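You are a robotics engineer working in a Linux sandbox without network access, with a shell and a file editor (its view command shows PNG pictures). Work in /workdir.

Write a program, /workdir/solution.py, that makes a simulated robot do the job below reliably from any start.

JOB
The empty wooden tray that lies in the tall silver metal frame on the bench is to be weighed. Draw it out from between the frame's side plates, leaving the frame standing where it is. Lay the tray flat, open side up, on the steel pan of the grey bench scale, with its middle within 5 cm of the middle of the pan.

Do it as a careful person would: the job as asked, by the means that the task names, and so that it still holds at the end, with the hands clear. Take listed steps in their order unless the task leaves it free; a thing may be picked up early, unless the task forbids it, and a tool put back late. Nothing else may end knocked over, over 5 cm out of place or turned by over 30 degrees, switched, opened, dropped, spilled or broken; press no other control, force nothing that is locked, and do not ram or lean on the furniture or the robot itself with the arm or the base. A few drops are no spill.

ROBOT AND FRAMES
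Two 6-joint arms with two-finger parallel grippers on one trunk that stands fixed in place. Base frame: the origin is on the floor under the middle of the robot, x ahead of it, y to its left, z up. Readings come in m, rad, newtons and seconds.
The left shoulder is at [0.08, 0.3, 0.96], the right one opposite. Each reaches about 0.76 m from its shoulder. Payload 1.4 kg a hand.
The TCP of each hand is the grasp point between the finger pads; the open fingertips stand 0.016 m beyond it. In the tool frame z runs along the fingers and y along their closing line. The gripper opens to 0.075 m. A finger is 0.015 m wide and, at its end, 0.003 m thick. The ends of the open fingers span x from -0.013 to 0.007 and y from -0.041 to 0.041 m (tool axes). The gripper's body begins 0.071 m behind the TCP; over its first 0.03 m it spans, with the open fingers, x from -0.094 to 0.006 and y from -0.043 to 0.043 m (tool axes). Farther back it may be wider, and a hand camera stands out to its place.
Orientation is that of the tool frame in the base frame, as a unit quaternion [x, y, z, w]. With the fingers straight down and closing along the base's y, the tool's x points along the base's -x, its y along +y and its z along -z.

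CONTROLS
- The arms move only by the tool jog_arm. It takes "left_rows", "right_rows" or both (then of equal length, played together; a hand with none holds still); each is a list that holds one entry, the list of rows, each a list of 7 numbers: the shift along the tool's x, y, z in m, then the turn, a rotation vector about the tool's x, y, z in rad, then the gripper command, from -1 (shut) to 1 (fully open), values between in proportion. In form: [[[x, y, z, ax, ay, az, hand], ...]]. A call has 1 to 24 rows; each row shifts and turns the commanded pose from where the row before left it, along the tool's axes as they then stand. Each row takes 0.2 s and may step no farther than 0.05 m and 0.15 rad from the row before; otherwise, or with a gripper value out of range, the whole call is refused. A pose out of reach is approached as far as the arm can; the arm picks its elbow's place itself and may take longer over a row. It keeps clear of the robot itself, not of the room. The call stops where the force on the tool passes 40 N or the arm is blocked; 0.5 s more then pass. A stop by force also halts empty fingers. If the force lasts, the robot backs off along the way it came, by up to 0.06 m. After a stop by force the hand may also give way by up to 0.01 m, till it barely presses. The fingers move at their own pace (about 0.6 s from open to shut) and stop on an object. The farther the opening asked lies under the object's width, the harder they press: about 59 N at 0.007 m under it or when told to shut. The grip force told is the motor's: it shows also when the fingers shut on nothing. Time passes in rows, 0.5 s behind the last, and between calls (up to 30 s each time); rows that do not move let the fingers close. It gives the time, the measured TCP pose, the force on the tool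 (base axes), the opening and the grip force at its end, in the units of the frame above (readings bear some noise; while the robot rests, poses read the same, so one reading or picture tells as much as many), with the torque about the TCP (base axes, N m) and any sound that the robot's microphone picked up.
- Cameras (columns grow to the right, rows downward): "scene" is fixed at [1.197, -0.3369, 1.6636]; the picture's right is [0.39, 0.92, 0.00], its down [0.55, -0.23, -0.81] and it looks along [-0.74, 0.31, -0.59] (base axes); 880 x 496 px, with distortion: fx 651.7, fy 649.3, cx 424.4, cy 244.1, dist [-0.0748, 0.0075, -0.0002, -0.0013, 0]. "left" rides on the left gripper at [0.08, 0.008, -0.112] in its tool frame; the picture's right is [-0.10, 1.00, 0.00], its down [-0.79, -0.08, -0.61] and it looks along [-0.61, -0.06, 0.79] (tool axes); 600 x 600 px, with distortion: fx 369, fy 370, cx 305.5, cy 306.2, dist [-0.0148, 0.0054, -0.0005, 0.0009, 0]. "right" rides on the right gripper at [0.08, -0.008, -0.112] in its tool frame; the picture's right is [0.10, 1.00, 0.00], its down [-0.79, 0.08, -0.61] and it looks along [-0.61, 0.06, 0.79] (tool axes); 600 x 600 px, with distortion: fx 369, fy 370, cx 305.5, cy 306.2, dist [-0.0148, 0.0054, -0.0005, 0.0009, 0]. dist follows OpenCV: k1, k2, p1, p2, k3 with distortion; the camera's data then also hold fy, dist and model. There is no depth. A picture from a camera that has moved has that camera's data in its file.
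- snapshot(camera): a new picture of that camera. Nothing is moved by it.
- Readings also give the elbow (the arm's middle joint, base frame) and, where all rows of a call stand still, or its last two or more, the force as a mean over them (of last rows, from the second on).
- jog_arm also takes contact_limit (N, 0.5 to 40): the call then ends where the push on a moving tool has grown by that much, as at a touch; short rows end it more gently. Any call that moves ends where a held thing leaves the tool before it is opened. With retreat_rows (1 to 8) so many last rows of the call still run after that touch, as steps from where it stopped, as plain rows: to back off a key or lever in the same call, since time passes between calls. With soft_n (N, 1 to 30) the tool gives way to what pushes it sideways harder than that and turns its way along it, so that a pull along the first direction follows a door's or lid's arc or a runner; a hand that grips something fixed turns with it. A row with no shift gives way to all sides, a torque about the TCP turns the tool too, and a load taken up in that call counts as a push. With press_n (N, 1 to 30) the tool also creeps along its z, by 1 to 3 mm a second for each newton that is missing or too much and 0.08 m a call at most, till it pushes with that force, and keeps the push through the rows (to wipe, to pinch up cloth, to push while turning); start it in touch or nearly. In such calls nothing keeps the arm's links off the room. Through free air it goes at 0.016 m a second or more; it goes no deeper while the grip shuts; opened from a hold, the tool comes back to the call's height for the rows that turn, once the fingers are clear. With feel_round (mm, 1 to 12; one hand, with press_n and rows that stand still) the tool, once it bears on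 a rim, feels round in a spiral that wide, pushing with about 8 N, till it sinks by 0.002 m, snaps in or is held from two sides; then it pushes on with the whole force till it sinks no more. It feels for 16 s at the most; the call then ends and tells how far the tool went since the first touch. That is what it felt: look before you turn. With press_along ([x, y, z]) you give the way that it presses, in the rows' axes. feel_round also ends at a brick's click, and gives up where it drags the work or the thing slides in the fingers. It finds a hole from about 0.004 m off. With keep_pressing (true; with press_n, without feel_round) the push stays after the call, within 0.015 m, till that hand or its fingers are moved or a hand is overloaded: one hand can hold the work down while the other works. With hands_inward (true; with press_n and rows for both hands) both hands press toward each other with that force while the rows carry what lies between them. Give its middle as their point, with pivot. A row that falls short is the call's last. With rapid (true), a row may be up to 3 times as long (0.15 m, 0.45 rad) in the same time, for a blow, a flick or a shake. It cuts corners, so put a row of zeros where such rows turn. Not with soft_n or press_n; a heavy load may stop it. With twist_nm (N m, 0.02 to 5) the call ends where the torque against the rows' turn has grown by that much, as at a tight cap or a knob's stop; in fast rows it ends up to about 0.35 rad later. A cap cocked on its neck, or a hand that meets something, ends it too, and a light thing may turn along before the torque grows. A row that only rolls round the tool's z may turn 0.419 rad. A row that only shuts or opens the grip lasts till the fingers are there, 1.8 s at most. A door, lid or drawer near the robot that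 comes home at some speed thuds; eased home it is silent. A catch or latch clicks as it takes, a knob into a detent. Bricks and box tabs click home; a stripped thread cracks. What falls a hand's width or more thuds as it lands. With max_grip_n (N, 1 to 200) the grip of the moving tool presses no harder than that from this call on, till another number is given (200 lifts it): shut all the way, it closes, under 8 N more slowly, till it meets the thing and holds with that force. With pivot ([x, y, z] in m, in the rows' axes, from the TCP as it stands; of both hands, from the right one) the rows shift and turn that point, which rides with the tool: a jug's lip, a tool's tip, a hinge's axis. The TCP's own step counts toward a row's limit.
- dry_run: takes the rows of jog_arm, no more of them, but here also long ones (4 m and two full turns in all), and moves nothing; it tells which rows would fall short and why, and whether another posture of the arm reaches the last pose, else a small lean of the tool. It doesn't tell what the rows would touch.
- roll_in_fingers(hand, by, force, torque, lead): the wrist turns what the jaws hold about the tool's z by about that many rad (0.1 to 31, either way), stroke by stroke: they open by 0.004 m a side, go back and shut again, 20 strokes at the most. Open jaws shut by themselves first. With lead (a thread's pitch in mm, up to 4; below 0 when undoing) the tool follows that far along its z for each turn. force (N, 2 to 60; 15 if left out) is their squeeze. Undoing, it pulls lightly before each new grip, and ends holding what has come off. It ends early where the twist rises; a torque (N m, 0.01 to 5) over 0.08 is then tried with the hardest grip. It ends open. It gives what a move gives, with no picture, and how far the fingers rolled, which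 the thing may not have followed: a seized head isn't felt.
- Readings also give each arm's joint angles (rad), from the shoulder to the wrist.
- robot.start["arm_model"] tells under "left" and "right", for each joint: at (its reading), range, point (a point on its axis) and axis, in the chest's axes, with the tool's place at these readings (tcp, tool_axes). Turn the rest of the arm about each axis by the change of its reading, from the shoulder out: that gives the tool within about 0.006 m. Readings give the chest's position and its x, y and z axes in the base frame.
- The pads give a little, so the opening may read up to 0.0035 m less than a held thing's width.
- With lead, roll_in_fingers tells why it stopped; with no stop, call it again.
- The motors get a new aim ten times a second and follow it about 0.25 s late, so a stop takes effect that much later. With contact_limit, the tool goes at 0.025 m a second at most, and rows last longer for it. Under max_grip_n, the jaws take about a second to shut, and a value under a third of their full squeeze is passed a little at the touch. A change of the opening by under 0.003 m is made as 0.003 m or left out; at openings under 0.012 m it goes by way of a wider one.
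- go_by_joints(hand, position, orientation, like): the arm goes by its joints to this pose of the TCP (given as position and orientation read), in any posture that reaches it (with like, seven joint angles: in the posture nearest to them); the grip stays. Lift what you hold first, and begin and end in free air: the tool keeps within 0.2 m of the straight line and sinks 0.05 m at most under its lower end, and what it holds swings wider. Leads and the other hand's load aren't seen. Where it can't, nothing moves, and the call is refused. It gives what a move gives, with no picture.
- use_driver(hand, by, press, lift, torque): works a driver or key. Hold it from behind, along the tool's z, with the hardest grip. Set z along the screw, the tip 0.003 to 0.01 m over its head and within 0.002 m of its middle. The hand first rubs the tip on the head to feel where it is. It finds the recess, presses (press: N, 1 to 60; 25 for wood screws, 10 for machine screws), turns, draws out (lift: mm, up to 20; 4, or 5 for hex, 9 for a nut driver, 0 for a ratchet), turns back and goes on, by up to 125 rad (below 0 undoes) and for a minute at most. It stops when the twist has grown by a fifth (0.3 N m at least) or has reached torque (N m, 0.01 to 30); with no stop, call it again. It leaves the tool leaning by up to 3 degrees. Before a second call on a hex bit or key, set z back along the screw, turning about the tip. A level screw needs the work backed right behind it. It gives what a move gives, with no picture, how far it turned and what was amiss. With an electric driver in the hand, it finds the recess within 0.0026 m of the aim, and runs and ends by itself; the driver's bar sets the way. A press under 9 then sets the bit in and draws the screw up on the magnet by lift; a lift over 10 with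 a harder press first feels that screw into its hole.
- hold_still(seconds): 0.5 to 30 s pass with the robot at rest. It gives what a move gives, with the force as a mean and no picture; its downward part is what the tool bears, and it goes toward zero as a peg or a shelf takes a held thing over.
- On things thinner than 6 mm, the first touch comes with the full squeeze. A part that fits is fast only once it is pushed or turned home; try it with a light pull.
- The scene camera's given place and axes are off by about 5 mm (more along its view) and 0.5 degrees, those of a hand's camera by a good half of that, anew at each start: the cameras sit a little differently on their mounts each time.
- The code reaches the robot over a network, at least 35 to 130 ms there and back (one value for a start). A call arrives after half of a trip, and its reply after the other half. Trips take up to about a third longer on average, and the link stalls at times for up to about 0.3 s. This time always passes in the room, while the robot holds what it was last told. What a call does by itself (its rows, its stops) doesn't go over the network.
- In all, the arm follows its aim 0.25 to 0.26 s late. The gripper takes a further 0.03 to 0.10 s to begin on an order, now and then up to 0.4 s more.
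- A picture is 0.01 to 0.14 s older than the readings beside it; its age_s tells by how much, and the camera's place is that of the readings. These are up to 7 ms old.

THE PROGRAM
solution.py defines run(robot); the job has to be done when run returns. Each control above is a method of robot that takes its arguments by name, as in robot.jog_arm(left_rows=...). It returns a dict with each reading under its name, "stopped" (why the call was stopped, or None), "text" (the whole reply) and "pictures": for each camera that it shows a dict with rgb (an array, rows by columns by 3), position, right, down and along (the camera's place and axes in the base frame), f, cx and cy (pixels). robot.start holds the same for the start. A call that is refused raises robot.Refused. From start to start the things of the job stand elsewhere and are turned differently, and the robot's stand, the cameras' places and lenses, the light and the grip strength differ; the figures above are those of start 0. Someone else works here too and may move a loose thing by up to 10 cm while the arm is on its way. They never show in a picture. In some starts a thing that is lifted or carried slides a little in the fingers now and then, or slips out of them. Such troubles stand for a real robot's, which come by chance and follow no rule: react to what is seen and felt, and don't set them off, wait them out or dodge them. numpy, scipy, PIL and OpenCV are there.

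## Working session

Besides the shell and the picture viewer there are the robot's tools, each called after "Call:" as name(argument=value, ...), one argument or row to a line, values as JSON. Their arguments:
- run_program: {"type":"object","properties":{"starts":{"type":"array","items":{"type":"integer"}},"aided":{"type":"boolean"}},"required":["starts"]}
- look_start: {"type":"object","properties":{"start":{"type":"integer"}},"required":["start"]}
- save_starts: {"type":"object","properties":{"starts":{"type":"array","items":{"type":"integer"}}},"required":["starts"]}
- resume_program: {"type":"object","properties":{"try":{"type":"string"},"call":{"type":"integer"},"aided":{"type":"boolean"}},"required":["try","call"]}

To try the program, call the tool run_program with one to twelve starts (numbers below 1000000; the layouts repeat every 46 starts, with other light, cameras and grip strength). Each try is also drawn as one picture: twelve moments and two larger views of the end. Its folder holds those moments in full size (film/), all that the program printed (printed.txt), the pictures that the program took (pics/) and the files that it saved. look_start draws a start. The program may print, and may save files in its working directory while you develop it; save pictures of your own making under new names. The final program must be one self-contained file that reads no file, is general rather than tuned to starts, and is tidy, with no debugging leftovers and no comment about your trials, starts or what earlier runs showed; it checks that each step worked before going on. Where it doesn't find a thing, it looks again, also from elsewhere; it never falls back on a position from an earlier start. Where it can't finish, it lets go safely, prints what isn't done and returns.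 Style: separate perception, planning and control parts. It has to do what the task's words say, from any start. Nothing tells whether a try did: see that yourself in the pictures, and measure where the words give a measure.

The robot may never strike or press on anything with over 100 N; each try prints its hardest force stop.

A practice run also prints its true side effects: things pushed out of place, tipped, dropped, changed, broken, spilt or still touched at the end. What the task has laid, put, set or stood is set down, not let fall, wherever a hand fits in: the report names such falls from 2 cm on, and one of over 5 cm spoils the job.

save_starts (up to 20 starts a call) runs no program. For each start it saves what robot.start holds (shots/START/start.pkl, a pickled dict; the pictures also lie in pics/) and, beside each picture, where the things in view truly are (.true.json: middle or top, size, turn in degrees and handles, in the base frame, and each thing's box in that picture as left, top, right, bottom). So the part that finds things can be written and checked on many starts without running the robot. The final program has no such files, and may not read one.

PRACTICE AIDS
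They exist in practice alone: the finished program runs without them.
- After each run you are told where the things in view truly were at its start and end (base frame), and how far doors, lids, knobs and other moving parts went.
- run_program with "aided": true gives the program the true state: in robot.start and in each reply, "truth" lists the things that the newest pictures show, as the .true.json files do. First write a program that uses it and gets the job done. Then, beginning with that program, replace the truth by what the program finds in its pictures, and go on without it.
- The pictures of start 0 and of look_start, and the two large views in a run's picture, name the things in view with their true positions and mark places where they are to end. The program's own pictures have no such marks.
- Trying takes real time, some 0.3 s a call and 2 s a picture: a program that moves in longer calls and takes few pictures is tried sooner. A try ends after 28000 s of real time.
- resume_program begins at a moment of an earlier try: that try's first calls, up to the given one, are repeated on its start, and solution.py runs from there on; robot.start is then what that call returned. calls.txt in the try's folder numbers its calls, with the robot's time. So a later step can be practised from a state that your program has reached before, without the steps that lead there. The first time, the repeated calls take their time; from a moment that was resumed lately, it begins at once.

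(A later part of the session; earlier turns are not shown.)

```bash
cd /workdir/dev; cat parts/a_geom.py parts/b_perc.py
```

```text
"""Draw the empty tray out of the metal frame and lay it on the pan of the bench scale.

Parts: geometry (poses and the shapes of the things), perception (model edges fitted to the
pictures), planning (arm kinematics, clearances, choice of grasp), control (one class for each
hand) and the job, which puts them together and checks each step.
"""
import collections
import itertools

import cv2
import numpy as np
from scipy.spatial import ConvexHull
from scipy.spatial.transform import Rotation

# ======================================================================================
# Geometry
# ======================================================================================

BENCH_TOP = 0.88
TRAY_HALF = np.array([0.125, 0.073, 0.0135])
TRAY_WALL = 0.005
LEDGE_HEIGHT = 0.004           # the frame's ledges hold the tray this far over the bench
FRAME_HALF = np.array([0.066, 0.082])
FRAME_HEIGHT = 0.33
PAN_HALF = np.array([0.143, 0.123])
PAN_HEIGHT = 0.105
FINGERS_DOWN = np.diag([-1.0, 1.0, -1.0])


def turn(vector):
    """Rotation matrix of a rotation vector."""
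    return cv2.Rodrigues(np.asarray(vector, float))[0]


def turn_vector(matrix):
    return Rotation.from_matrix(matrix).as_rotvec()


def pose(position=(0, 0, 0), rotation=None):
    matrix = np.eye(4)
    matrix[:3, 3] = position
    if rotation is not None:
        matrix[:3, :3] = rotation
    return matrix


def flat_pose(x, y, z, yaw):
    return pose((x, y, z), turn((0, 0, yaw)))


def inverse(matrix):
    return pose(-matrix[:3, :3].T @ matrix[:3, 3], matrix[:3, :3].T)


def apply(matrix, points):
    return np.asarray(points, float) @ matrix[:3, :3].T + matrix[:3, 3]


def shifted(matrix, shift):
    return pose(matrix[:3, 3] + shift, matrix[:3, :3])


def yaw_of(matrix):
    return float(np.arctan2(matrix[1, 0], matrix[0, 0]))


def tilt_of(matrix):
    return float(np.arccos(np.clip(matrix[2, 2], -1, 1)))


def gap_between(first, second):
    """Distance and angle between two poses."""
    return (float(np.linalg.norm(second[:3, 3] - first[:3, 3])),
            float(np.linalg.norm(turn_vector(second[:3, :3] @ first[:3, :3].T))))


def blend(first, second, part):
    """The pose that lies this part of the straight way from one pose to another."""
    swing = turn_vector(second[:3, :3] @ first[:3, :3].T)
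    return pose(first[:3, 3] + part * (second[:3, 3] - first[:3, 3]), turn(part * swing) @ first[:3, :3])


class Solid:
    """A convex body, known by its faces and its edges."""

    def __init__(self, corners):
        self.corners = np.asarray(corners, float)
        self.planes = np.unique(ConvexHull(self.corners).equations.round(7), axis=0)
        self.edges = list(self._edges())

    def _edges(self):
        """Each edge as its two ends and the normals of the two faces that meet in it."""
        on_face = np.abs(self.corners @ self.planes[:, :3].T + self.planes[:, 3]) < 1e-5
        for i, j in itertools.combinations(range(len(self.corners)), 2):
            faces = np.flatnonzero(on_face[i] & on_face[j])
            if len(faces) == 2:
                yield self.corners[i], self.corners[j], self.planes[faces[0], :3], self.planes[faces[1], :3]

    def distance(self, points):
        """How far points lie outside (a lower bound near the edges); below 0 inside."""
        return (points @ self.planes[:, :3].T + self.planes[:, 3]).max(axis=-1)

    def hides(self, eye, points, grown):
        """Which points lie behind this body, grown by a margin, as seen from the eye."""
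        at_eye = self.planes[:, :3] @ eye + self.planes[:, 3] - grown
        rate = (points - eye) @ self.planes[:, :3].T
        crossing = -at_eye / np.where(np.abs(rate) < 1e-12, 1e-12, rate)
        enters = np.where(rate <= -1e-12, crossing, 0.0).max(axis=1)
        leaves = np.where(rate > -1e-12, crossing, 1.0).min(axis=1)
        return np.maximum(enters, 0.0) < np.minimum(leaves, 1.0)


def box(xs, ys, zs):
    return Solid(list(itertools.product(xs, ys, zs)))


def column(middle, radius, zs):
    return Solid([(middle[0] + radius * np.cos(angle), middle[1] + radius * np.sin(angle), z)
                  for angle in np.arange(12) * np.pi / 6 for z in zs])


def tray_solids():
    """Walls and ribbed floor, about the tray's middle, x along its length."""
    a, b, h = TRAY_HALF
    solids = [box((-a, a), (-b, b), (-h, -0.004))]
    for s in (1, -1):
        solids.append(box((-a, a), (s * b, s * (b - TRAY_WALL)), (-h, h)))
        solids.append(box((s * a, s * (a - TRAY_WALL)), (-b, b), (-h, h)))
    return solids


def frame_solids():
    """Head, side plates and their tapered flanges, about the middle of the foot, x along the slot."""
    a, b = FRAME_HALF
    solids = [box((-0.032, 0.032), (-0.046, 0.046), (0.277, FRAME_HEIGHT))]
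    for s in (1, -1):
        solids.append(box((-0.04, 0.04), (s * 0.061, s * b), (0.275, FRAME_HEIGHT)))
        solids.append(box((-a, a), (s * (b - 0.005), s * b), (0.0, 0.273)))
        for e in (1, -1):
            outline = ((b, 0.03), (b - 0.005, 0.03), (b - 0.046, 0.273), (b, 0.273))
            solids.append(Solid([(e * x, s * y, z) for x in (a - 0.004, a) for y, z in outline]))
    return solids


def scale_solids():
    """Pan, housing, display and its round post, about the middle of the pan's top, x toward the post."""
    a, b = PAN_HALF
    profile = ((-0.231, -0.09), (-0.231, -0.066), (-0.147, -0.016), (0.15, -0.016), (0.15, -0.09))
    return [box((-a, a), (-b, b), (-0.009, 0.0)),
            Solid([(x, y, z) for x, z in profile for y in (-0.12, 0.12)]),
            box((0.156, 0.186), (-0.088, 0.088), (0.159, 0.251)),
            column((0.172, 0.0), 0.014, (-0.09, 0.159))]


def gripper_solids(opening):
    """Body and flared fingers in the tool frame."""
    solids = [box((-0.094, 0.006), (-0.043, 0.043), (-0.16, -0.071))]
    for s in (1, -1):
        sections = (((-0.008, 0.007), 0.003, 0.016), ((-0.019, 0.008), 0.006, 0.0), ((-0.052, 0.011), 0.022, -0.05))
        solids.append(Solid([(x, s * (opening / 2 + y), z) for xs, thick, z in sections
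                             for x in xs for y in (0, thick)]))
        solids.append(box((-0.088, 0.011), (s * opening / 2, s * (opening / 2 + 0.023)), (-0.072, -0.052)))
    return solids


TRAY, FRAME, SCALE = tray_solids(), frame_solids(), scale_solids()
SCALE_SCREEN = box((0.153, 0.156), (-0.076, 0.076), (0.172, 0.242))
FRAME_BLOCK = box(*[(-h, h) for h in FRAME_HALF], (0.0, FRAME_HEIGHT))


# ======================================================================================
# Perception
# ======================================================================================

WOOD_OUTLINE, RIM_CREASE, ANY_EDGE = 0, 1, 2

# A fitted place, the share of its marks that lie on an edge, and how many more do so than by chance.
Found = collections.namedtuple("Found", "place share evidence")
# Where the things are: poses in the base frame, None for what has not been found.
Layout = collections.namedtuple("Layout", "frame scale tray")


def strongest(fits):
    return max(fits, key=lambda found: found.evidence)


class Picture:
    """A picture without its lens distortion, with maps of brightness and of wood colour."""

    def __init__(self, data):
        self.focal = np.array([data["f"], data.get("fy", data["f"])], float)
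        self.centre = np.array([data["cx"], data["cy"]], float)
        lens = np.array([[self.focal[0], 0, self.centre[0]], [0, self.focal[1], self.centre[1]], [0, 0, 1]])
        rgb = np.asarray(data["rgb"], np.float32)
        self.height, self.width = rgb.shape[:2]
        maps = cv2.initUndistortRectifyMap(lens, np.asarray(data.get("dist", np.zeros(5)), float), None, lens,
                                           (self.width, self.height), cv2.CV_32FC1)
        rgb = cv2.GaussianBlur(cv2.remap(rgb, *maps, cv2.INTER_LINEAR, borderMode=cv2.BORDER_REPLICATE), (0, 0), 0.8)
        self.pose = pose(data["position"], Rotation.from_matrix(
            np.array([data["right"], data["down"], data["along"]], float).T).as_matrix())
        self.rgb = self._balanced(rgb)
        self.light = np.log(self.rgb.mean(axis=2) + 12.0)
        self.wood = self._wood_colour(self.rgb)

    @staticmethod
    def _balanced(rgb):
        """The picture with its grey surfaces made neutral and of middle brightness."""
        some = rgb[::4, ::4].reshape(-1, 3) + 1.0
        level = some.mean(axis=1)
        some = some[(level > np.percentile(level, 35)) & (level < 235)]
        warmth = np.log(some[:, 0] / some[:, 2])
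        grey = np.median(some[warmth < np.percentile(warmth, 20) + 0.2], axis=0)
        return (rgb * (115.0 / grey)).astype(np.float32)

    @staticmethod
    def _wood_colour(rgb):
        """0 to 1: orange-brown, as against grey, yellow tape and red or orange paint."""
        red, green, blue = np.log(rgb + 4.0).transpose(2, 0, 1)
        warmth = red - blue
        hue = (red - green) / np.maximum(warmth, 0.3)
        return (np.clip((warmth - 0.18) / 0.42, 0, 1) * np.clip((hue - 0.14) / 0.1, 0, 1)
                * np.clip((0.72 - hue) / 0.1, 0, 1)).astype(np.float32)

    def project(self, points):
        """Pixels of points given in the camera's axes."""
        return points[..., :2] / np.maximum(points[..., 2:], 0.02) * self.focal + self.centre

    def shows(self, pixels, border=4):
        return ((pixels[..., 0] > border) & (pixels[..., 0] < self.width - 1 - border)
                & (pixels[..., 1] > border) & (pixels[..., 1] < self.height - 1 - border))

    def edge_maps(self, kind, slack):
        """For 16 directions, 0 to 1: a step up that way within about `slack` pixels."""
        source, full = (self.wood, 0.1) if kind == WOOD_OUTLINE else (self.light, 0.035)
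        source = cv2.GaussianBlur(source, (0, 0), 0.8)
        gx, gy = (cv2.Sobel(source, cv2.CV_32F, *order) / 8 for order in ((1, 0), (0, 1)))
        disc = cv2.getStructuringElement(cv2.MORPH_ELLIPSE, (2 * slack + 1, 2 * slack + 1))
        maps = []
        for angle in np.arange(16) * np.pi / 8:
            c, s = float(np.cos(angle)), float(np.sin(angle))
            step = gx * c + gy * s
            step = np.abs(step) if kind == ANY_EDGE else step
            step = np.clip((step - 1.8 * np.abs(gy * c - gx * s)) / full, 0, 1)
            maps.append(cv2.GaussianBlur(cv2.dilate(step, disc), (0, 0), 0.3 + 0.6 * slack))
        maps = np.array(maps)
        return maps - 0.5 * maps.mean(axis=0)


def lookup(image, pixels):
    flat = pixels.reshape(len(pixels), -1, 2).astype(np.float32)
    return cv2.remap(image, flat[..., 0], flat[..., 1], cv2.INTER_LINEAR,
                     borderMode=cv2.BORDER_REPLICATE).reshape(pixels.shape[:-1])


class Marks:
    """Points on a thing's edges: place, edge direction, the way to the bright or wooden side, kind."""

    def __init__(self, lines, spacing):
        rows = [np.r_[a + t * (b - a), (b - a) / np.linalg.norm(b - a), inward, kind]
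                for a, b, inward, kind in lines
                for n in [max(2, int(round(np.linalg.norm(b - a) / spacing)))]
                for t in (np.arange(n) + 0.5) / n]
        self.table = np.array(rows).reshape(-1, 10)

    points = property(lambda self: self.table[:, :3])
    kinds = property(lambda self: self.table[:, 9].astype(int))

    def keep(self, chosen):
        self.table = self.table[chosen]
        return self

    def in_picture(self, picture, seen_as):
        """Pixels and unit normals (to the bright or wooden side) for a pose in the camera's axes."""
        here, along, inward = (picture.project(apply(seen_as, self.points + 1e-3 * step))
                               for step in (0.0, self.table[:, 3:6], self.table[:, 6:9]))
        normal = (along - here)[:, ::-1] * (1, -1)
        normal /= np.linalg.norm(normal, axis=1, keepdims=True) + 1e-12
        return here, normal * np.where((normal * (inward - here)).sum(axis=1) < 0, -1, 1)[:, None]


def worth(pixels, normals, kinds):
    """What each mark counts for: metal edges that fall together in the picture share their evidence."""
    if ANY_EDGE not in kinds:
        return np.ones(len(kinds))
    apart = pixels[:, None] - pixels
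    across = (apart * normals).sum(axis=2) ** 2
    along = (apart ** 2).sum(axis=2) - across
    return 2 / (np.exp(-across / 8 - along / 128) * (normals @ normals.T) ** 8).sum(axis=1).clip(1)


def hidden(solids, place, eye, points, grown):
    """Which points (base frame) the solids of a thing at this place hide from the eye."""
    back = inverse(place)
    eye, points = apply(back, eye), apply(back, points)
    return np.any([solid.hides(eye, points, grown) for solid in solids], axis=0)


def tray_lines(eye):
    """The tray's outline and the creases beside its bright rim, for an eye given in its own axes."""
    lines, up = [], np.array([0, 0, 1.0])
    for a, b, one, two in box(*[(-h, h) for h in TRAY_HALF]).edges:
        facing = [normal @ (eye - a) > 0 for normal in (one, two)]
        if facing[0] != facing[1]:
            lines.append((a, b, -(one + two), WOOD_OUTLINE))
        elif facing[0] and max(one[2], two[2]) > 0.5:
            lines.append((a, b, up - one - two, RIM_CREASE))
    for a, b, one, two in box(*[(-h, h) for h in TRAY_HALF - (TRAY_WALL, TRAY_WALL, 0)]).edges:
        outward = one + two - up
        if max(one[2], two[2]) > 0.5 and eye[2] > a[2] and outward @ (eye - a) < -0.02:
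            lines.append((a, b, outward, RIM_CREASE))
    return lines


def solid_lines(solids, eye, outline_only=False):
    """The longer edges of solids that are turned toward the eye."""
    return [(a, b, -(one + two), ANY_EDGE) for solid in solids for a, b, one, two in solid.edges
            for facing in [int(one @ (eye - a) > 0) + int(two @ (eye - a) > 0)]
            if np.linalg.norm(b - a) > 0.025 and (facing == 1 or facing == 2 and not outline_only)]


def scale_lines(eye):
    return solid_lines(SCALE[:3], eye) + solid_lines([SCALE[3], SCALE_SCREEN], eye, outline_only=True)


class Model:
    """What a thing should look like from a given place."""

    def __init__(self, solids, lines, spacing, kind, spread):
        self.solids, self.lines, self.spacing, self.kind, self.spread = solids, lines, spacing, kind, spread

    def marks(self, place, camera, others=(), coarseness=1.0):
        """The marks in view; others are (solids, place, margin) of things that may hide them."""
        eye = camera[:3, 3]
        marks = Marks(self.lines(apply(inverse(place), eye)), self.spacing * coarseness)
        points = apply(place, marks.points)
        covered = hidden(self.solids, place, eye, points, -0.0004)
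        for solids, where, margin in others:
            covered |= hidden(solids, where, eye, points, margin)
        return marks.keep(~covered)


LEVEL_SPREAD = (0.03, 0.03, 0.003, 0.008, 0.008, 0.15)
TRAY_MODEL = Model(TRAY, tray_lines, 0.005, WOOD_OUTLINE, LEVEL_SPREAD)
FRAME_MODEL = Model(FRAME, lambda eye: solid_lines(FRAME, eye), 0.012, ANY_EDGE, LEVEL_SPREAD)
SCALE_MODEL = Model(SCALE, scale_lines, 0.012, ANY_EDGE, (0.03, 0.03, 0.004, 0.008, 0.02, 0.15))


def edge_scores(picture, maps, marks, seen_as, trials):
    """Sum of the edge evidence at the marks for each of many poses near `seen_as` (camera axes)."""
    middles, normals = marks.in_picture(picture, seen_as)
    weights = worth(middles, normals, marks.kinds)
    direction = np.round(np.arctan2(normals[:, 1], normals[:, 0]) / (np.pi / 8)).astype(int) % 16
    trials = trials.astype(np.float32)
    points = marks.points.astype(np.float32) @ trials[:, :3, :3].transpose(0, 2, 1) + trials[:, None, :3, 3]
    pixels = picture.project(points)
    inside = picture.shows(pixels, 2)
    column, row = (np.where(inside, pixels[..., k] + 0.5, 0).astype(np.int32) for k in (0, 1))
    total = np.zeros(len(trials))
    for kind, evidence in maps.items():
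        chosen = marks.kinds == kind
        total += (evidence[direction[chosen], row[:, chosen], column[:, chosen]] * inside[:, chosen]) @ weights[chosen]
    return total


def find_steps(picture, pixels, normals, kinds, reach):
    """For each mark, how far along its normal the likeliest step lies, and how clear that is (0 to 1)."""
    offsets = np.arange(-reach - 1, reach + 1.01, 0.5)
    tangents = normals[:, ::-1] * (1, -1)
    grid = (pixels[:, None, None] + offsets[None, :, None, None] * normals[:, None, None]
            + np.array([-2.0, 0.0, 2.0])[None, None, :, None] * tangents[:, None, None])
    light, wood = (lookup(image, grid).mean(axis=2) for image in (picture.light, picture.wood))
    light, wood = ((profile[:, 4:] - profile[:, :-4]) / 2 for profile in (light, wood))
    offsets = offsets[2:-2]
    kinds = kinds[:, None]
    strength = np.where(kinds == WOOD_OUTLINE, np.maximum(wood, 0) / 0.12,
                        np.where(kinds == RIM_CREASE, np.maximum(light, 0), np.abs(light)) / 0.05)
    peak = np.zeros_like(strength, bool)
    peak[:, 1:-1] = (strength[:, 1:-1] >= strength[:, :-2]) & (strength[:, 1:-1] > strength[:, 2:])
    best = (np.minimum(strength, 1.3) * peak * np.exp(-0.5 * (offsets / (0.8 * reach)) ** 2)).argmax(axis=1)
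    best = np.clip(best, 1, len(offsets) - 2)
    left, middle, right = (strength[np.arange(len(best)), best + k] for k in (-1, 0, 1))
    refine = np.clip(0.5 * (left - right) / np.minimum(left - 2 * middle + right, -1e-6), -0.5, 0.5)
    clear = np.clip((middle - 0.2) / 0.6, 0, 1) * peak[np.arange(len(best)), best]
    return offsets[best] + 0.5 * refine, clear


def fit(picture, model, place, camera, spread, others=(), start=None, about=None, reaches=(8, 5, 3, 3, 2)):
    """Move a thing till its edges lie on those of the picture.

    `place` is where it is expected, `spread` how sure that is (m and rad, base axes, turns about
    the point `about`), `start` where to begin. Returns the place, the share of the marks that
    found their edge, and how many did.
    """
    about = place[:3, 3] if about is None else about
    to_camera = inverse(camera)

    def moved(change):
        rotation = turn(change[3:])
        return pose(about + change[:3] - rotation @ about, rotation) @ place

    change = np.zeros(6)
    if start is not None:
        step = start @ inverse(place)
        change = np.r_[apply(step, about) - about, turn_vector(step[:3, :3])]
    stiffness = np.diag(1.0 / np.asarray(spread, float) ** 2)
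    for reach in reaches:
        now = moved(change)
        marks = model.marks(now, camera, others(now) if callable(others) else others)
        pixels, normals = marks.in_picture(picture, to_camera @ now)
        inside = picture.shows(pixels) & (apply(to_camera @ now, marks.points)[:, 2] > 0.03)
        if inside.sum() < 12:
            return Found(now, 0.0, 0.0)
        marks, pixels, normals = marks.keep(inside), pixels[inside], normals[inside]
        offsets, clear = find_steps(picture, pixels, normals, marks.kinds, reach)
        goals, counts = (pixels * normals).sum(axis=1) + offsets, worth(pixels, normals, marks.kinds)

        def misses(trial):
            return (picture.project(apply(to_camera @ moved(trial), marks.points)) * normals).sum(axis=1) - goals

        slopes = np.array([(misses(change + 1e-5 * unit) - misses(change)) / 1e-5 for unit in np.eye(6)]).T
        for _ in range(5):
            miss = misses(change)
            weights = counts * clear / (1 + (miss / (0.4 * reach)) ** 2) ** 2 / 2.0 ** 2
            change = change - np.linalg.solve(slopes.T @ (slopes * weights[:, None]) + stiffness,
                                              slopes.T @ (weights * miss) + stiffness @ change)
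    pixels, normals = marks.in_picture(picture, to_camera @ moved(change))
    agreed = []
    for aside in (0, -11, -7, 7, 11):
        offsets, clear = find_steps(picture, pixels + aside * normals, normals, marks.kinds, 2)
        agreed.append(clear * (np.abs(offsets) < 1.3))
    beyond_chance = agreed[0] - np.mean(agreed[1:], axis=0)
    return Found(moved(change), float(np.average(agreed[0], weights=counts)), float(counts @ beyond_chance))


def search_flat(picture, model, height, xs, ys, yaws, others, count):
    """The best few separate places for a thing standing level, by a sweep over a grid."""
    to_camera, maps = inverse(picture.pose), {model.kind: picture.edge_maps(model.kind, 2)}
    scores = np.zeros((len(xs), len(ys), len(yaws)))
    patches = [np.array_split(np.arange(len(axis)), max(1, int(np.ptp(axis) / 0.25))) for axis in (xs, ys)]
    for rows, columns, k in itertools.product(*patches, range(len(yaws))):
        place = flat_pose(xs[rows].mean(), ys[columns].mean(), height, yaws[k])
        marks = model.marks(place, picture.pose, others, coarseness=2.0)
        trials = np.tile(place, (len(rows) * len(columns), 1, 1))
        trials[:, :2, 3] = list(itertools.product(xs[rows], ys[columns]))
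        patch = edge_scores(picture, maps, marks, to_camera @ place, to_camera @ trials)
        scores[rows[0]:rows[-1] + 1, columns[0]:columns[-1] + 1, k] = patch.reshape(len(rows), len(columns))
    places = []
    for _ in range(count):
        i, j, k = np.unravel_index(scores.argmax(), scores.shape)
        places.append(flat_pose(xs[i], ys[j], height, yaws[k]))
        scores[np.ix_(np.abs(xs - xs[i]) < 0.02, np.abs(ys - ys[j]) < 0.02, np.abs(yaws - yaws[k]) < 0.2)] = -np.inf
    return places


def fit_flat(picture, model, place, others, start=None):
    return fit(picture, model, place, picture.pose, model.spread, others, start, reaches=(6, 4, 3, 2))


def locate_flat(picture, model, middle, extent, others, count=6):
    """The best fit of a level thing within an extent (x, y, yaw) either side of a pose."""
    x, y, height = middle[:3, 3]
    xs, ys, yaws = (centre + step * np.arange(-round(size / step), round(size / step) + 1) for centre, size, step
                    in zip((x, y, yaw_of(middle)), extent, (0.01, 0.01, np.radians(5))))
    best = strongest(fit_flat(picture, model, place, others)
                     for place in search_flat(picture, model, height, xs, ys, yaws, others, count))
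    for change in np.random.default_rng(0).normal(size=(14, 6)) * np.minimum(model.spread, np.repeat((0.008, 0.04), 3)):
        start = best.place @ pose(change[:3], turn(change[3:]))
        best = strongest([best, fit_flat(picture, model, levelled(start, height), others, start)])
    return best


def locate_near(picture, model, place, spread, about, others, tries=5):
    """The best fit, free in all six ways, of a wooden thing that is expected near a place."""
    random, spread = np.random.default_rng(0), np.asarray(spread, float)
    to_camera = inverse(picture.pose)
    all_maps = {slack: {WOOD_OUTLINE: picture.edge_maps(WOOD_OUTLINE, slack)} for slack in (7, 3)}

    def places(changes):
        steps = np.tile(np.eye(4), (len(changes), 1, 1))
        steps[:, :3, :3] = Rotation.from_rotvec(changes[:, 3:]).as_matrix()
        steps[:, :3, 3] = about + changes[:, :3] - steps[:, :3, :3] @ about
        return steps @ place

    def ranked(changes, slack, near):
        marks = model.marks(near, picture.pose, others(near), coarseness=1.5)
        scores = edge_scores(picture, all_maps[slack], marks, to_camera @ near, to_camera @ places(changes))
        return changes[np.argsort(0.5 * ((changes / spread) ** 2).sum(axis=1) - scores)]

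    fits = []
    for change in ranked(random.normal(size=(6000, 6)) * spread * 1.2, 7, place)[:tries]:
        for scatter, slack in ((0.4, 7), (0.25, 3), (0.12, 3)):
            nearby = np.r_[[change], change + random.normal(size=(700, 6)) * spread * scatter]
            change = ranked(nearby, slack, places(change[None])[0])[0]
        fits.append(fit(picture, model, place, picture.pose, spread, others, places(change[None])[0], about))
    return strongest(fits)


def levelled(place, height):
    return flat_pose(place[0, 3], place[1, 3], height, yaw_of(place))


def wood_cover(picture, place, others):
    """How much of the tray's top, as far as it is in view, has the colour of wood."""
    points = apply(place, list(itertools.product(np.linspace(-0.11, 0.11, 12), np.linspace(-0.06, 0.06, 7), [0.008])))
    pixels = picture.project(apply(inverse(picture.pose), points))
    seen = picture.shows(pixels)
    for solids, where, margin in others:
        seen &= ~hidden(solids, where, picture.pose[:3, 3], points, margin)
    return float(lookup(picture.wood, pixels[seen]).mean()) if seen.sum() > 5 else 0.0


class Watch:
    """Keeps track of the frame, the scale and the tray in pictures that show the bench."""

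    def __init__(self):
        self.frame = self.scale = self.tray = None
        self.other_wood = None

    @property
    def layout(self):
        """The places as last seen; a tray in the slot tells the frame's line better than its own edges."""
        frame = None if self.frame is None else levelled(self.frame, BENCH_TOP)
        scale = None if self.scale is None else levelled(self.scale, BENCH_TOP + PAN_HEIGHT)
        if frame is not None and self.tray is not None and abs(self.tray[:3, 0] @ frame[:3, 0]) > 0.95:
            along, aside, _ = apply(inverse(self.tray), frame[:3, 3])
            if abs(along) < 0.1 and abs(aside) < 0.025:
                frame = levelled(self.tray @ pose((along, 0, 0)), BENCH_TOP)
        if frame is not None and frame[0, 0] < 0:
            frame = frame @ flat_pose(0, 0, 0, np.pi)
        return Layout(frame, scale, self.tray)

    def _standing(self, picture, model, height, last, others, widely):
        """A thing that stands level: where it last stood, near there, or else anywhere on the bench."""
        if last is not None:
            same = fit_flat(picture, model, levelled(last, height), others)
            near = locate_flat(picture, model, levelled(last, height), (0.12, 0.12, 0.35), others, 4)
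            found = same if same.evidence > 0.75 * near.evidence else near
            if found.share > 0.42 and found.evidence > 22:
                return found.place
        for swing in (0.7, np.pi) if widely else ():
            found = locate_flat(picture, model, pose((0.62, 0.05, height)), (0.33, 0.65, swing), others, 8)
            if found.share > 0.42 and found.evidence > 35:
                return found.place
        return None

    def _in_the_way(self, frame=None, scale=None):
        return ([(frame, self.frame, 0.002)] if frame and self.frame is not None else []) + (
            [(scale, self.scale, 0.002)] if scale and self.scale is not None else [])

    def find_frame(self, picture, others, widely=False):
        place = self._standing(picture, FRAME_MODEL, BENCH_TOP, self.frame, others + self._in_the_way(scale=SCALE),
                               widely)
        self.frame = self.frame if place is None else place
        return place is not None

    def find_scale(self, picture, others, widely=False):
        place = self._standing(picture, SCALE_MODEL, BENCH_TOP + PAN_HEIGHT, self.scale,
                               others + self._in_the_way(frame=[FRAME_BLOCK]), widely)
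        self.scale = self.scale if place is None else place
        return place is not None

    def find_tray(self, picture, others):
        """The tray lying level in the frame, on the pan, or on the bench near where it was last."""
        others = others + self._in_the_way(frame=FRAME, scale=SCALE)
        searches = [(self.frame, LEDGE_HEIGHT, (0.12, 0.03, 0.17)), (self.scale, PAN_HEIGHT, (0.12, 0.12, np.pi / 2))]
        if self.tray is not None:
            searches.append((self.tray, 0.0, (0.15, 0.15, np.pi / 2)))
        fits = []
        for place, support, extent in searches:
            height = BENCH_TOP + support + TRAY_HALF[2]
            found = locate_flat(picture, TRAY_MODEL, levelled(place, height), extent, others, 4)
            print("   tray fit", found.place[:3, 3].round(3), round(found.share, 2), round(found.evidence), round(wood_cover(picture, found.place, others), 2))  # DEBUG
            if found.share > 0.4 and found.evidence > 30 and wood_cover(picture, found.place, others) > 0.4:
                fits.append(found._replace(place=levelled(found.place, height)))
        if not fits:
            return False
        self.tray = max(fits, key=lambda found: found.share).place
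        in_frame = apply(inverse(self.frame), self.tray[:3, 3])
        if abs(in_frame[0]) < FRAME_HALF[0] + TRAY_HALF[0] / 2 and abs(in_frame[1]) < 0.03:
            self.tray = levelled(self.tray, BENCH_TOP + LEDGE_HEIGHT + TRAY_HALF[2])
        return True

    def survey(self, picture, others):
        """Look for all three things; tells whether all were found."""
        standing = [self.find_frame(picture, others, widely=True), self.find_scale(picture, others, widely=True)]
        return all(standing) and self.find_tray(picture, others)


def sight_tray(picture, tool, opening, grip, spread, around=()):
    """The tool's pose in the tray's frame, from the hand's camera; None if the tray isn't near the expected one.

    `around` lists solids, with their poses in the tray's frame, that may hide parts of it.
    """
    def others(place):
        return [(gripper_solids(opening), tool, 0.002)] + [(solids, place @ where, 0.002) for solids, where in around]

    found = locate_near(picture, TRAY_MODEL, tool @ inverse(grip), np.repeat(spread, 3), tool[:3, 3], others)
    print("   sight", round(found.share, 2), round(found.evidence), (lambda g: ((g[:3, 3] * 1e3).round(1), np.degrees(turn_vector(g[:3, :3] @ FINGERS_DOWN.T)).round(1)))(inverse(found.place) @ tool))  # DEBUG
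    sure = found.share > 0.55 and found.evidence > 50 or found.share > 0.75 and found.evidence > 20
    return inverse(found.place) @ tool if sure else None
```

```bash
cd /workdir/dev; cat parts/c_plan.py
```

```text
# ======================================================================================
# Planning
# ======================================================================================

COMFORT = 0.04                 # a clearance beyond which nothing more is gained
FRAME_GAP = 0.018              # the drawn-out tray's end is to be this far from the frame
HALF_DRAWN = 0.11              # this far out of the frame's middle the tray still lies safely on the bench
FIRST_LIFT = 0.035
HOVER = 0.04                   # height over the pan at which carrying ends
POST_GAP = 0.008               # the tray's aim lies this far from the pan's middle, away from the post
PINCH_DEPTH = 0.019            # the fingertips reach this far under the rim
PITCHES = np.radians([25, 38, 49, 52, 55])
SHORTFALLS = (0.015, 0.04, 0.07, 0.1, 0.13, 0.16, 0.2, 0.25)
PAN_MARGIN = 0.04              # the tray's middle is never set down nearer to the pan's edge
WELL_CENTRED = 0.032           # a tray farther than this from the pan's middle is taken up again

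BENCH = box((0.27, 1.5), (-1.5, 1.5), (0.6, BENCH_TOP))
STAND = box((-0.15, 0.155), (-0.43, 0.43), (0.6, 0.855))
MAST = box((-0.09, -0.026), (-0.032, 0.032), (0.85, 1.8))
TRAY_BLOCK = box(*[(-h, h) for h in TRAY_HALF])

# Balls (x, y, z, radius) that cover the half-open hand with its camera, and the tray.
HAND_BALLS = np.array([(x, s * y, z, radius) for x, y, z, radius in (
    (0.0, 0.018, 0.008, 0.008), (-0.014, 0.02, -0.025, 0.017), (-0.083, 0.03, -0.058, 0.01),
    (0.0, 0.03, -0.062, 0.012), (-0.079, 0.03, -0.088, 0.015), (-0.009, 0.03, -0.088, 0.015),
    (-0.044, 0.012, -0.105, 0.04), (0.04, 0.006, -0.125, 0.014), (0.084, 0.009, -0.123, 0.022)) for s in (1, -1)])
TRAY_BALLS = np.array([(x, y, 0.0, TRAY_HALF[2]) for i, x in enumerate(np.linspace(-0.115, 0.115, 10))
                       for j, y in enumerate(np.linspace(-0.063, 0.063, 6)) if i in (0, 9) or j in (0, 5)])

# One hand's pose on the tray, with the costs of hovering over each spot and of setting the tray down there.
Hold = collections.namedtuple("Hold", "side grip over onto")
Route = collections.namedtuple("Route", "poses cost least")


def tools_at(stances):
    """Tool poses for rows of (x, y, z, heading, forward pitch), the closing line lying level."""
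    stances = np.asarray(stances, float).reshape(-1, 5)
    tools = np.tile(np.eye(4), (len(stances), 1, 1))
    tools[:, :3, :3] = Rotation.from_euler("ZY", stances[:, 3:] * (1, -1)).as_matrix() @ FINGERS_DOWN
    tools[:, :3, 3] = stances[:, :3]
    return tools


def stance_of(tool):
    heading = np.arctan2(-tool[0, 1], tool[1, 1])
    ahead = tool[0, 2] * np.cos(heading) + tool[1, 2] * np.sin(heading)
    return np.r_[tool[:3, 3], heading, np.arctan2(ahead, -tool[2, 2])]


def dot(first, second):
    return (first * second).sum(axis=-1)


def carried(places, balls):
    """Balls given in a thing's own axes, for each of its poses."""
    middles = balls[:, :3] @ places[:, :3, :3].transpose(0, 2, 1) + places[:, None, :3, 3]
    return np.concatenate([middles, np.broadcast_to(balls[:, 3:], middles.shape[:2] + (1,))], axis=2)


def gap_to_solids(balls, solids, place=np.eye(4)):
    middles = apply(inverse(place), balls[..., :3])
    return np.min([(solid.distance(middles) - balls[..., 3]).min(axis=1) for solid in solids], axis=0)


def gap_to_rod(balls, one_end, other_end, radius):
    one_end, span = (np.reshape(v, (-1, 1, 3)) for v in (one_end, other_end - one_end))
    offsets = balls[..., :3] - one_end
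    part = np.clip(dot(offsets, span) / dot(span, span), 0, 1)
    return (np.linalg.norm(offsets - part[..., None] * span, axis=2) - balls[..., 3]).min(axis=1) - radius


class Arm:
    """Closed-form kinematics of a turret, three hinges in its upright plane and two wrist joints."""

    def __init__(self, start, side):
        model, moving = start["arm_model"][side], [0, 1, 3, 4, 5, 6]
        chest = pose(start["chest position"], np.array(start["chest axes"], float).T)
        points = apply(chest, model["point"])[moving]
        axes = np.array(model["axis"])[moving] @ chest[:3, :3].T
        tool = chest @ pose(model["tcp"], np.array(model["tool_axes"], float).T)
        wrist = points[5] + axes[5] * dot(axes[5], points[4] - points[5])
        self.turret = np.r_[points[0, :2], points[1, 2]]
        self.lengths = np.linalg.norm(np.diff([self.turret, *points[1:4], wrist], axis=0), axis=1)
        self.wrist = apply(inverse(tool), wrist)
        self.ranges = np.array(model["range"])[moving] - np.array(model["at"])[moving, None]
        self.first_angles, own_axes, _, _ = self._solve(tool[None])
        self.signs = np.sign(dot(own_axes[0], axes))
        outward = np.sign(self.turret[1]) * np.radians(50)
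        self.rest = tools_at([*(self.turret + turn((0, 0, outward)) @ (0.29, 0, 0.11)), outward, np.radians(25)])[0]

    def _solve(self, tools):
        """Angles and axes of the joints, (shoulder, elbow, knuckle, wrist), and the reach to spare."""
        offset, upper, fore, link = self.lengths
        fingers = tools[:, :3, 2]
        wrist = tools[:, :3, :3] @ self.wrist + tools[:, :3, 3]
        azimuth = np.arctan2(wrist[:, 1] - self.turret[1], wrist[:, 0] - self.turret[0])
        ahead = np.stack([np.cos(azimuth), np.sin(azimuth), 0 * azimuth], axis=1)
        up = np.broadcast_to([0, 0, 1.0], ahead.shape)
        across = np.cross(up, ahead)

        def lean(vectors):
            return np.arctan2(dot(vectors, ahead), vectors[:, 2])

        def leaning(angles):
            return np.sin(angles)[:, None] * ahead + np.cos(angles)[:, None] * up

        shoulder = self.turret + offset * ahead
        knuckle = wrist - link * leaning(lean(fingers))
        span = np.linalg.norm(knuckle - shoulder, axis=1)
        first = lean(knuckle - shoulder) - np.arccos(np.clip(
            (upper ** 2 + span ** 2 - fore ** 2) / (2 * upper * span), -1, 1))
        elbow = shoulder + upper * leaning(first)
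        second, third = lean(knuckle - elbow), lean(fingers)
        swing_axis = np.cross(leaning(third), across)
        angles = [azimuth, first, second - first, third - second, np.arcsin(np.clip(dot(fingers, across), -1, 1)),
                  np.arctan2(dot(tools[:, :3, 1], swing_axis), -dot(tools[:, :3, 0], swing_axis))]
        return (np.stack(angles, axis=1), np.stack([up, across, across, across, swing_axis, fingers], axis=1),
                (shoulder, elbow, knuckle, wrist), upper + fore - span)

    def posture(self, tools):
        """The joints' room (as metres), the reach to spare, the arm's four corners and its balls."""
        angles, axes, corners, reach = self._solve(tools)
        change = self.signs * ((angles - self.first_angles + np.pi) % (2 * np.pi) - np.pi)
        play = np.minimum(change - self.ranges[:, 0], self.ranges[:, 1] - change).min(axis=1)
        _, elbow, knuckle, wrist = corners
        middles = [elbow, (2 * elbow + knuckle) / 3, (elbow + 2 * knuckle) / 3, knuckle,
                   wrist + 0.035 * axes[:, 4], wrist - 0.035 * axes[:, 4]]
        radii = np.broadcast_to(np.array([0.05, 0.035, 0.035, 0.045, 0.04, 0.04])[:, None], (len(tools), 6, 1))
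        return 0.2 * play, reach, corners, np.concatenate([np.stack(middles, axis=1), radii], axis=2)

    def outline(self, tools):
        """Balls round the hand and the whole arm, with the margin that the robot keeps at its wrists."""
        _, _, (shoulder, elbow, _, _), arm = self.posture(tools)
        arm[:, 4:, 3] += 0.011
        upper = np.c_[(shoulder + elbow) / 2, np.full(len(tools), 0.05)]
        return np.concatenate([carried(tools, HAND_BALLS), arm, upper[:, None]], axis=1)

    def solids(self, tool):
        """The links as rough solids in the base frame, to tell what they hide from a camera."""
        corners = [corner[0] for corner in self._solve(tool[None])[2]] + [apply(tool, (-0.044, 0, -0.1))]
        star = 0.05 * np.r_[np.eye(3), -np.eye(3)]
        return [Solid(np.r_[a + star, b + star]) for a, b in zip(corners, corners[1:])]


def crowding(room):
    """0 where all clearances are comfortable, 1 for each that is used up, far more beyond that."""
    return (np.maximum(1 - room / COMFORT, 0) ** 2 + 40 * np.maximum(-room / COMFORT, 0)).sum(axis=-1)


def price(room):
    """The crowding, or infinity where something would touch."""
    return np.where(room.min(axis=-1) > -0.003, crowding(room), np.inf)


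def grip_choices():
    """Tool poses in the tray's frame that pinch a wall at its rim, the hand leaning along the wall."""
    stances = []
    for quarter, side, pitch in itertools.product(range(4), (1, -1), PITCHES):
        length, width = TRAY_HALF[:2] if quarter % 2 == 0 else TRAY_HALF[1::-1]
        rear = -length + max(0.021, TRAY_WALL + 0.016 * np.tan(pitch))
        height = TRAY_HALF[2] - PINCH_DEPTH + 0.016 * np.cos(pitch) + 0.007 * np.sin(pitch)
        for along in (rear, rear / 2, 0.0):
            point = turn((0, 0, quarter * np.pi / 2)) @ (along, side * (width - TRAY_WALL / 2), height)
            stances.append([*point, quarter * np.pi / 2, pitch])
    return tools_at(stances)


def backed_off(tool, back, up):
    """A tool pose moved against its heading and upward."""
    heading = stance_of(tool)[3]
    return shifted(tool, (-back * np.cos(heading), -back * np.sin(heading), up))


def way_in(grasp):
    """Poses from which the hand looks at the tray, from far to near."""
    return [backed_off(grasp, 0.07, 0.08), backed_off(grasp, 0.012, 0.036)]


def way_clear(grasp):
    return backed_off(grasp, 0.004, 0.045)


def draw_out(layout):
    """The tray's poses when half drawn and when wholly out toward the robot; None if it lies outside."""
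    in_frame = inverse(layout.frame) @ layout.tray
    corners = apply(in_frame, TRAY_BLOCK.corners)
    if abs(in_frame[1, 3]) > FRAME_HALF[1] or np.abs(in_frame[0, 3]) > np.ptp(corners[:, 0]) / 2 + FRAME_HALF[0]:
        return None
    lengths = max(0.0, in_frame[0, 3] + HALF_DRAWN), corners[:, 0].max() + FRAME_HALF[0] + FRAME_GAP
    return [shifted(layout.tray, -layout.frame[:3, 0] * length) for length in lengths]


def pickup_way(layout):
    """The tray's poses where each hand takes it, where it comes free, and where carrying begins."""
    half, out = draw_out(layout) or (layout.tray, layout.tray)
    return [layout.tray, half, out, shifted(out, (0, 0, FIRST_LIFT))]


def hovering(tray):
    """Where carrying ends, for a tray that is to be set down at this pose."""
    toward_robot = -tray[:2, 3] / np.linalg.norm(tray[:2, 3])
    return shifted(tray, (*0.02 * toward_robot, HOVER))


def subdivided(poses, parts):
    return np.array([blend(a, b, k / parts) for a, b in zip(poses, poses[1:]) for k in range(parts)] + [poses[-1]])


def alike(grips, others):
    return list(grips) == list(others) and all(gap_between(grips[side], others[side])[0] < 0.02 for side in grips)


class Spots:
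    """Poses of the tray at the pan, on it or short of it, with their costs: best central, square and little turned."""

    def __init__(self, layout, turrets):
        middle = np.array([-POST_GAP, 0.0])
        ways = apply(inverse(layout.scale), [*turrets, np.mean(turrets, axis=0)])[:, :2]
        aims = [middle] + [middle + short * way / np.linalg.norm(way) for way in ways for short in SHORTFALLS]
        xs, ys, yaws = np.array([(*aim, yaw) for aim in aims for yaw in np.radians(np.arange(-180, 180, 10))]).T
        self.places = layout.scale @ np.array([flat_pose(x, y, TRAY_HALF[2], yaw) for x, y, yaw in zip(xs, ys, yaws)])
        self.hovers = np.array([hovering(place) for place in self.places])
        self.central = np.hypot(xs, ys) < WELL_CENTRED - 0.005
        self.on_pan = (np.abs(np.c_[xs, ys]) < PAN_HALF - PAN_MARGIN).all(axis=1)
        turned = np.abs((yaws + yaw_of(layout.scale) - yaw_of(layout.tray) + np.pi) % (2 * np.pi) - np.pi)
        beside_frame = gap_to_solids(carried(self.places, TRAY_BALLS), [FRAME_BLOCK], layout.frame)
        self.costs = (price(beside_frame[:, None] - 0.02) + 0.3 * np.abs(np.sin(2 * yaws)) + 0.2 * np.abs(np.sin(yaws))
                      + 0.2 * turned + 20 * np.hypot(xs, ys) + 0.6 * ~self.central)

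    def costs_for(self, holds):
        """One hand sets the tray down on the pan; two do so in its middle, or one leaves the rest to the other."""
        if len(holds) == 1:
            return np.where(self.on_pan, self.costs + holds[0].over + holds[0].onto, np.inf)
        alone = self.costs_for([self.finisher(holds)]).min()
        return self.costs + sum(hold.over for hold in holds) + np.where(
            self.central, sum(hold.onto for hold in holds), alone)

    def finisher(self, holds):
        return min(holds, key=lambda hold: self.costs_for([hold]).min())


def best_route(start, goal, room_at, pitch_scatter):
    """A short and roomy way between two tool poses: its poses, its cost and its least clearance."""
    ends, random = np.array([stance_of(start), stance_of(goal)]), np.random.default_rng(0)
    weights = np.array([1, 1, 1, 0.15, 0.03 / pitch_scatter])
    scatter = np.array([0.09, 0.09, 0.05, 0.5, pitch_scatter])
    knots, steps = np.linspace(0, 1, 5), np.linspace(0, 1, 33)
    between = np.array([np.interp(steps, knots, unit) for unit in np.eye(5)]).T
    bends = np.sin(np.pi * np.outer(knots, [1, 2, 3])) / [1, 2, 3]

    def judged(routes):
        stances = between @ routes
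        room = room_at(tools_at(stances)).reshape(len(routes), len(steps), -1)
        lengths = np.linalg.norm(np.diff(stances, axis=1) * weights, axis=2)
        crowded = crowding(room)
        costs = (lengths * (1 + 2 * (crowded[:, 1:] + crowded[:, :-1]))).sum(axis=1)
        return costs + 0.05 * crowded[:, 1:-1].max(axis=1), room[:, 1:-1].min(axis=(1, 2))

    best = (ends[0] + np.outer(knots, ends[1] - ends[0]))[None]
    costs, least = judged(best)
    for size in np.geomspace(1.0, 0.08, 12) if least[0] < COMFORT else ():
        changes = bends @ random.normal(size=(60, 3, 5)) * scatter * size
        tried = best[random.integers(len(best), size=len(changes))] + changes
        best, costs, least = (np.concatenate(pair) for pair in zip((best, costs, least), (tried, *judged(tried))))
        best, costs, least = (values[np.argsort(costs)[:5]] for values in (best, costs, least))
    return Route(list(tools_at(best[0, 1:-1])) + [goal], float(costs[0]), float(least[0]))


class Planner:
    """Chooses hands, grips and routes by the room that they leave to the things and to the robot."""

    def __init__(self, start):
        self.arms = {side: Arm(start, side) for side in ("left", "right")}

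    def arm_room(self, side, tools, layout, grip=None, free=True):
        """One arm's clearances, a row for each tool pose.

        With a grip the tray rides with the tool. Unless `free`, the hand is at the tray and the
        tray is at what bears it, so those gaps don't count.
        """
        play, reach, (shoulder, elbow, _, _), arm = self.arms[side].posture(tools)
        hand = carried(tools, HAND_BALLS)
        tray = hand[:, :0] if grip is None else carried(tools @ inverse(grip), TRAY_BALLS)
        outer = np.concatenate([hand, tray, arm[:, 4:]], axis=1)
        loose = np.concatenate([hand, arm] + [tray] * free, axis=1)
        gaps = [play, 2 * (reach - 0.005), gap_to_rod(outer, shoulder, elbow, 0.047), gap_to_solids(outer, [MAST]),
                gap_to_solids(outer, [STAND]), gap_to_solids(loose[:, 2:], [BENCH])]
        for name, other in self.arms.items():
            top = 0.0 if name == side else 0.15
            gaps.append(gap_to_rod(outer, other.turret - (0, 0, 0.11), other.turret + (0, 0, top), 0.055))
        if layout.frame is not None:
            gaps.append(gap_to_solids(loose, [FRAME_BLOCK], layout.frame))
        if layout.scale is not None:
            gaps.append(gap_to_solids(loose, SCALE[:2], layout.scale))
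            gaps.append(gap_to_solids(np.concatenate([loose, tray], axis=1), SCALE[2:], layout.scale))
        if layout.tray is not None and grip is None and free:
            gaps.append(gap_to_solids(loose, [TRAY_BLOCK], layout.tray))
        return np.stack(gaps, axis=1)

    def apart(self, tools):
        """The gap between the two arms, for each side's tool poses."""
        one, other = (self.arms[side].outline(poses) for side, poses in tools.items())
        distances = np.linalg.norm(one[:, :, None, :3] - other[:, None, :, :3], axis=3)
        return (distances - one[:, :, None, 3] - other[:, None, :, 3]).min(axis=(1, 2))

    def empty_route(self, side, tools, goal, layout):
        """The way of an empty hand, from where both tools are, while the other arm holds still."""
        def room_at(poses):
            both = {name: poses if name == side else tool[None] for name, tool in tools.items()}
            return np.column_stack([self.arm_room(side, poses, layout), self.apart(both)])

        return best_route(tools[side], goal, room_at, 0.25)

    def laden_room(self, grips, trays, layout, free=True):
        tools = {side: trays @ grip for side, grip in grips.items()}
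        gaps = [self.arm_room(side, tools[side], layout, grip, free) for side, grip in grips.items()]
        return np.column_stack(gaps + [self.apart(tools)] if len(grips) == 2 else gaps)

    def laden_route(self, grips, start, goal, layout):
        """The way of the held tray."""
        down = pose(rotation=FINGERS_DOWN)
        route = best_route(start @ down, goal @ down, lambda poses: self.laden_room(grips, poses @ down, layout), 0.04)
        return route._replace(poses=[place @ down for place in route.poses])

    def pickup_cost(self, side, grip, way, layout):
        """The cost of taking the tray at the first pose of a way and going with it to the last."""
        if (way[0] @ grip)[2, 2] > -0.3:
            return np.inf
        room = np.r_[self.arm_room(side, np.array(way_in(way[0] @ grip)), layout, free=False),
                     self.arm_room(side, way @ grip, layout, grip, free=False)]
        return price(room.min(axis=0))

    def spots(self, layout):
        return Spots(layout, [arm.turret for arm in self.arms.values()])

    def hold(self, side, grip, spots, layout):
        over, onto = (price(self.arm_room(side, places @ grip, layout, grip, free=False))
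                      for places in (spots.hovers, spots.places))
        return Hold(side, grip, over, np.maximum(onto - np.minimum(over, 100), 0))

    def holds(self, way, spots, layout):
        """Each hold with which a hand can go this way with the tray, and the cost of that."""
        costs = [(self.pickup_cost(side, grip, way, layout), side, grip)
                 for side, grip in itertools.product(self.arms, grip_choices())]
        return [(cost, self.hold(side, grip, spots, layout)) for cost, side, grip in costs if np.isfinite(cost)]

    def best_spot(self, holds, spots):
        """The cost and the number of the best spot for these holds."""
        costs = spots.costs_for(holds)
        likely = np.argsort(costs)[:40]
        costs = costs[likely]
        if len(holds) == 2 and np.isfinite(costs[0]):
            costs += price(self.apart({hold.side: spots.hovers[likely] @ hold.grip for hold in holds})[:, None])
        return costs.min(), likely[costs.argmin()]

    def landing(self, grips, layout):
        """Where the hands are to bring the held tray, and the side that lets go there first, if one does."""
        spots = self.spots(layout)
        holds = [self.hold(side, grip, spots, layout) for side, grip in grips.items()]
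        cost, best = self.best_spot(holds, spots)
        leaving = [hold.side for hold in holds if hold is not spots.finisher(holds) and not spots.central[best]]
        return (spots.places[best], leaving) if np.isfinite(cost) else None

    def one_handed(self, way, spots, layout):
        return [(cost, [hold]) for cost, hold in self.holds(subdivided(way, 3), spots, layout)]

    def two_handed(self, way, spots, layout):
        """Pairs of holds of which the first draws the tray half out and the second then joins in."""
        shared, pairs = subdivided(way[1:], 3), []
        for (cost, first), (more, second) in itertools.product(self.holds(subdivided(way, 3), spots, layout),
                                                               self.holds(shared, spots, layout)):
            if first.side != second.side:
                gaps = self.apart({first.side: np.r_[shared[[0, 0]], shared] @ first.grip,
                                   second.side: np.r_[way_in(shared[0] @ second.grip), shared @ second.grip]})
                pairs.append((cost + more + price(gaps.min(keepdims=True)), [first, second]))
        return [(cost, holds) for cost, holds in pairs if np.isfinite(cost)]

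    def choose(self, layout, shunned=()):
        """The best grips by side, in the order of taking the tray, or None; those like the shunned ones come last.

        A tray that comes out of the frame may pass over the floor, so both hands carry it if they can.
        """
        way, spots = pickup_way(layout), self.spots(layout)
        for kind in [self.two_handed, self.one_handed] if draw_out(layout) else [self.one_handed]:
            options = []
            for cost, holds in kind(way, spots, layout):
                grips = {hold.side: hold.grip for hold in holds}
                spot_cost, best = self.best_spot(holds, spots)
                lever = np.linalg.norm(np.mean([hold.grip[:2, 3] for hold in holds], axis=0))
                options.append((cost + spot_cost + 5 * lever + sum(alike(grips, old) for old in shunned), grips, best))
            tried, routed = [], []
            for cost, grips, best in sorted(options, key=lambda option: option[0]):
                if np.isfinite(cost) and len(routed) < 3 and len(tried) < 8 and not any(alike(grips, old) for old in tried):
                    tried.append(grips)
                    route = self.laden_route(grips, way[-1], spots.hovers[best], layout)
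                    print("   option", round(cost, 2), round(route.cost, 2), round(route.least, 3), [(side, stance_of(grip).round(2)) for side, grip in grips.items()], apply(inverse(layout.scale), spots.places[best][:3, 3]).round(3), round(yaw_of(spots.places[best]), 2))  # DEBUG
                    if route.least > -0.003:
                        routed.append((cost + route.cost, grips))
            if routed:
                return min(routed, key=lambda option: option[0])[1]
        return None
```

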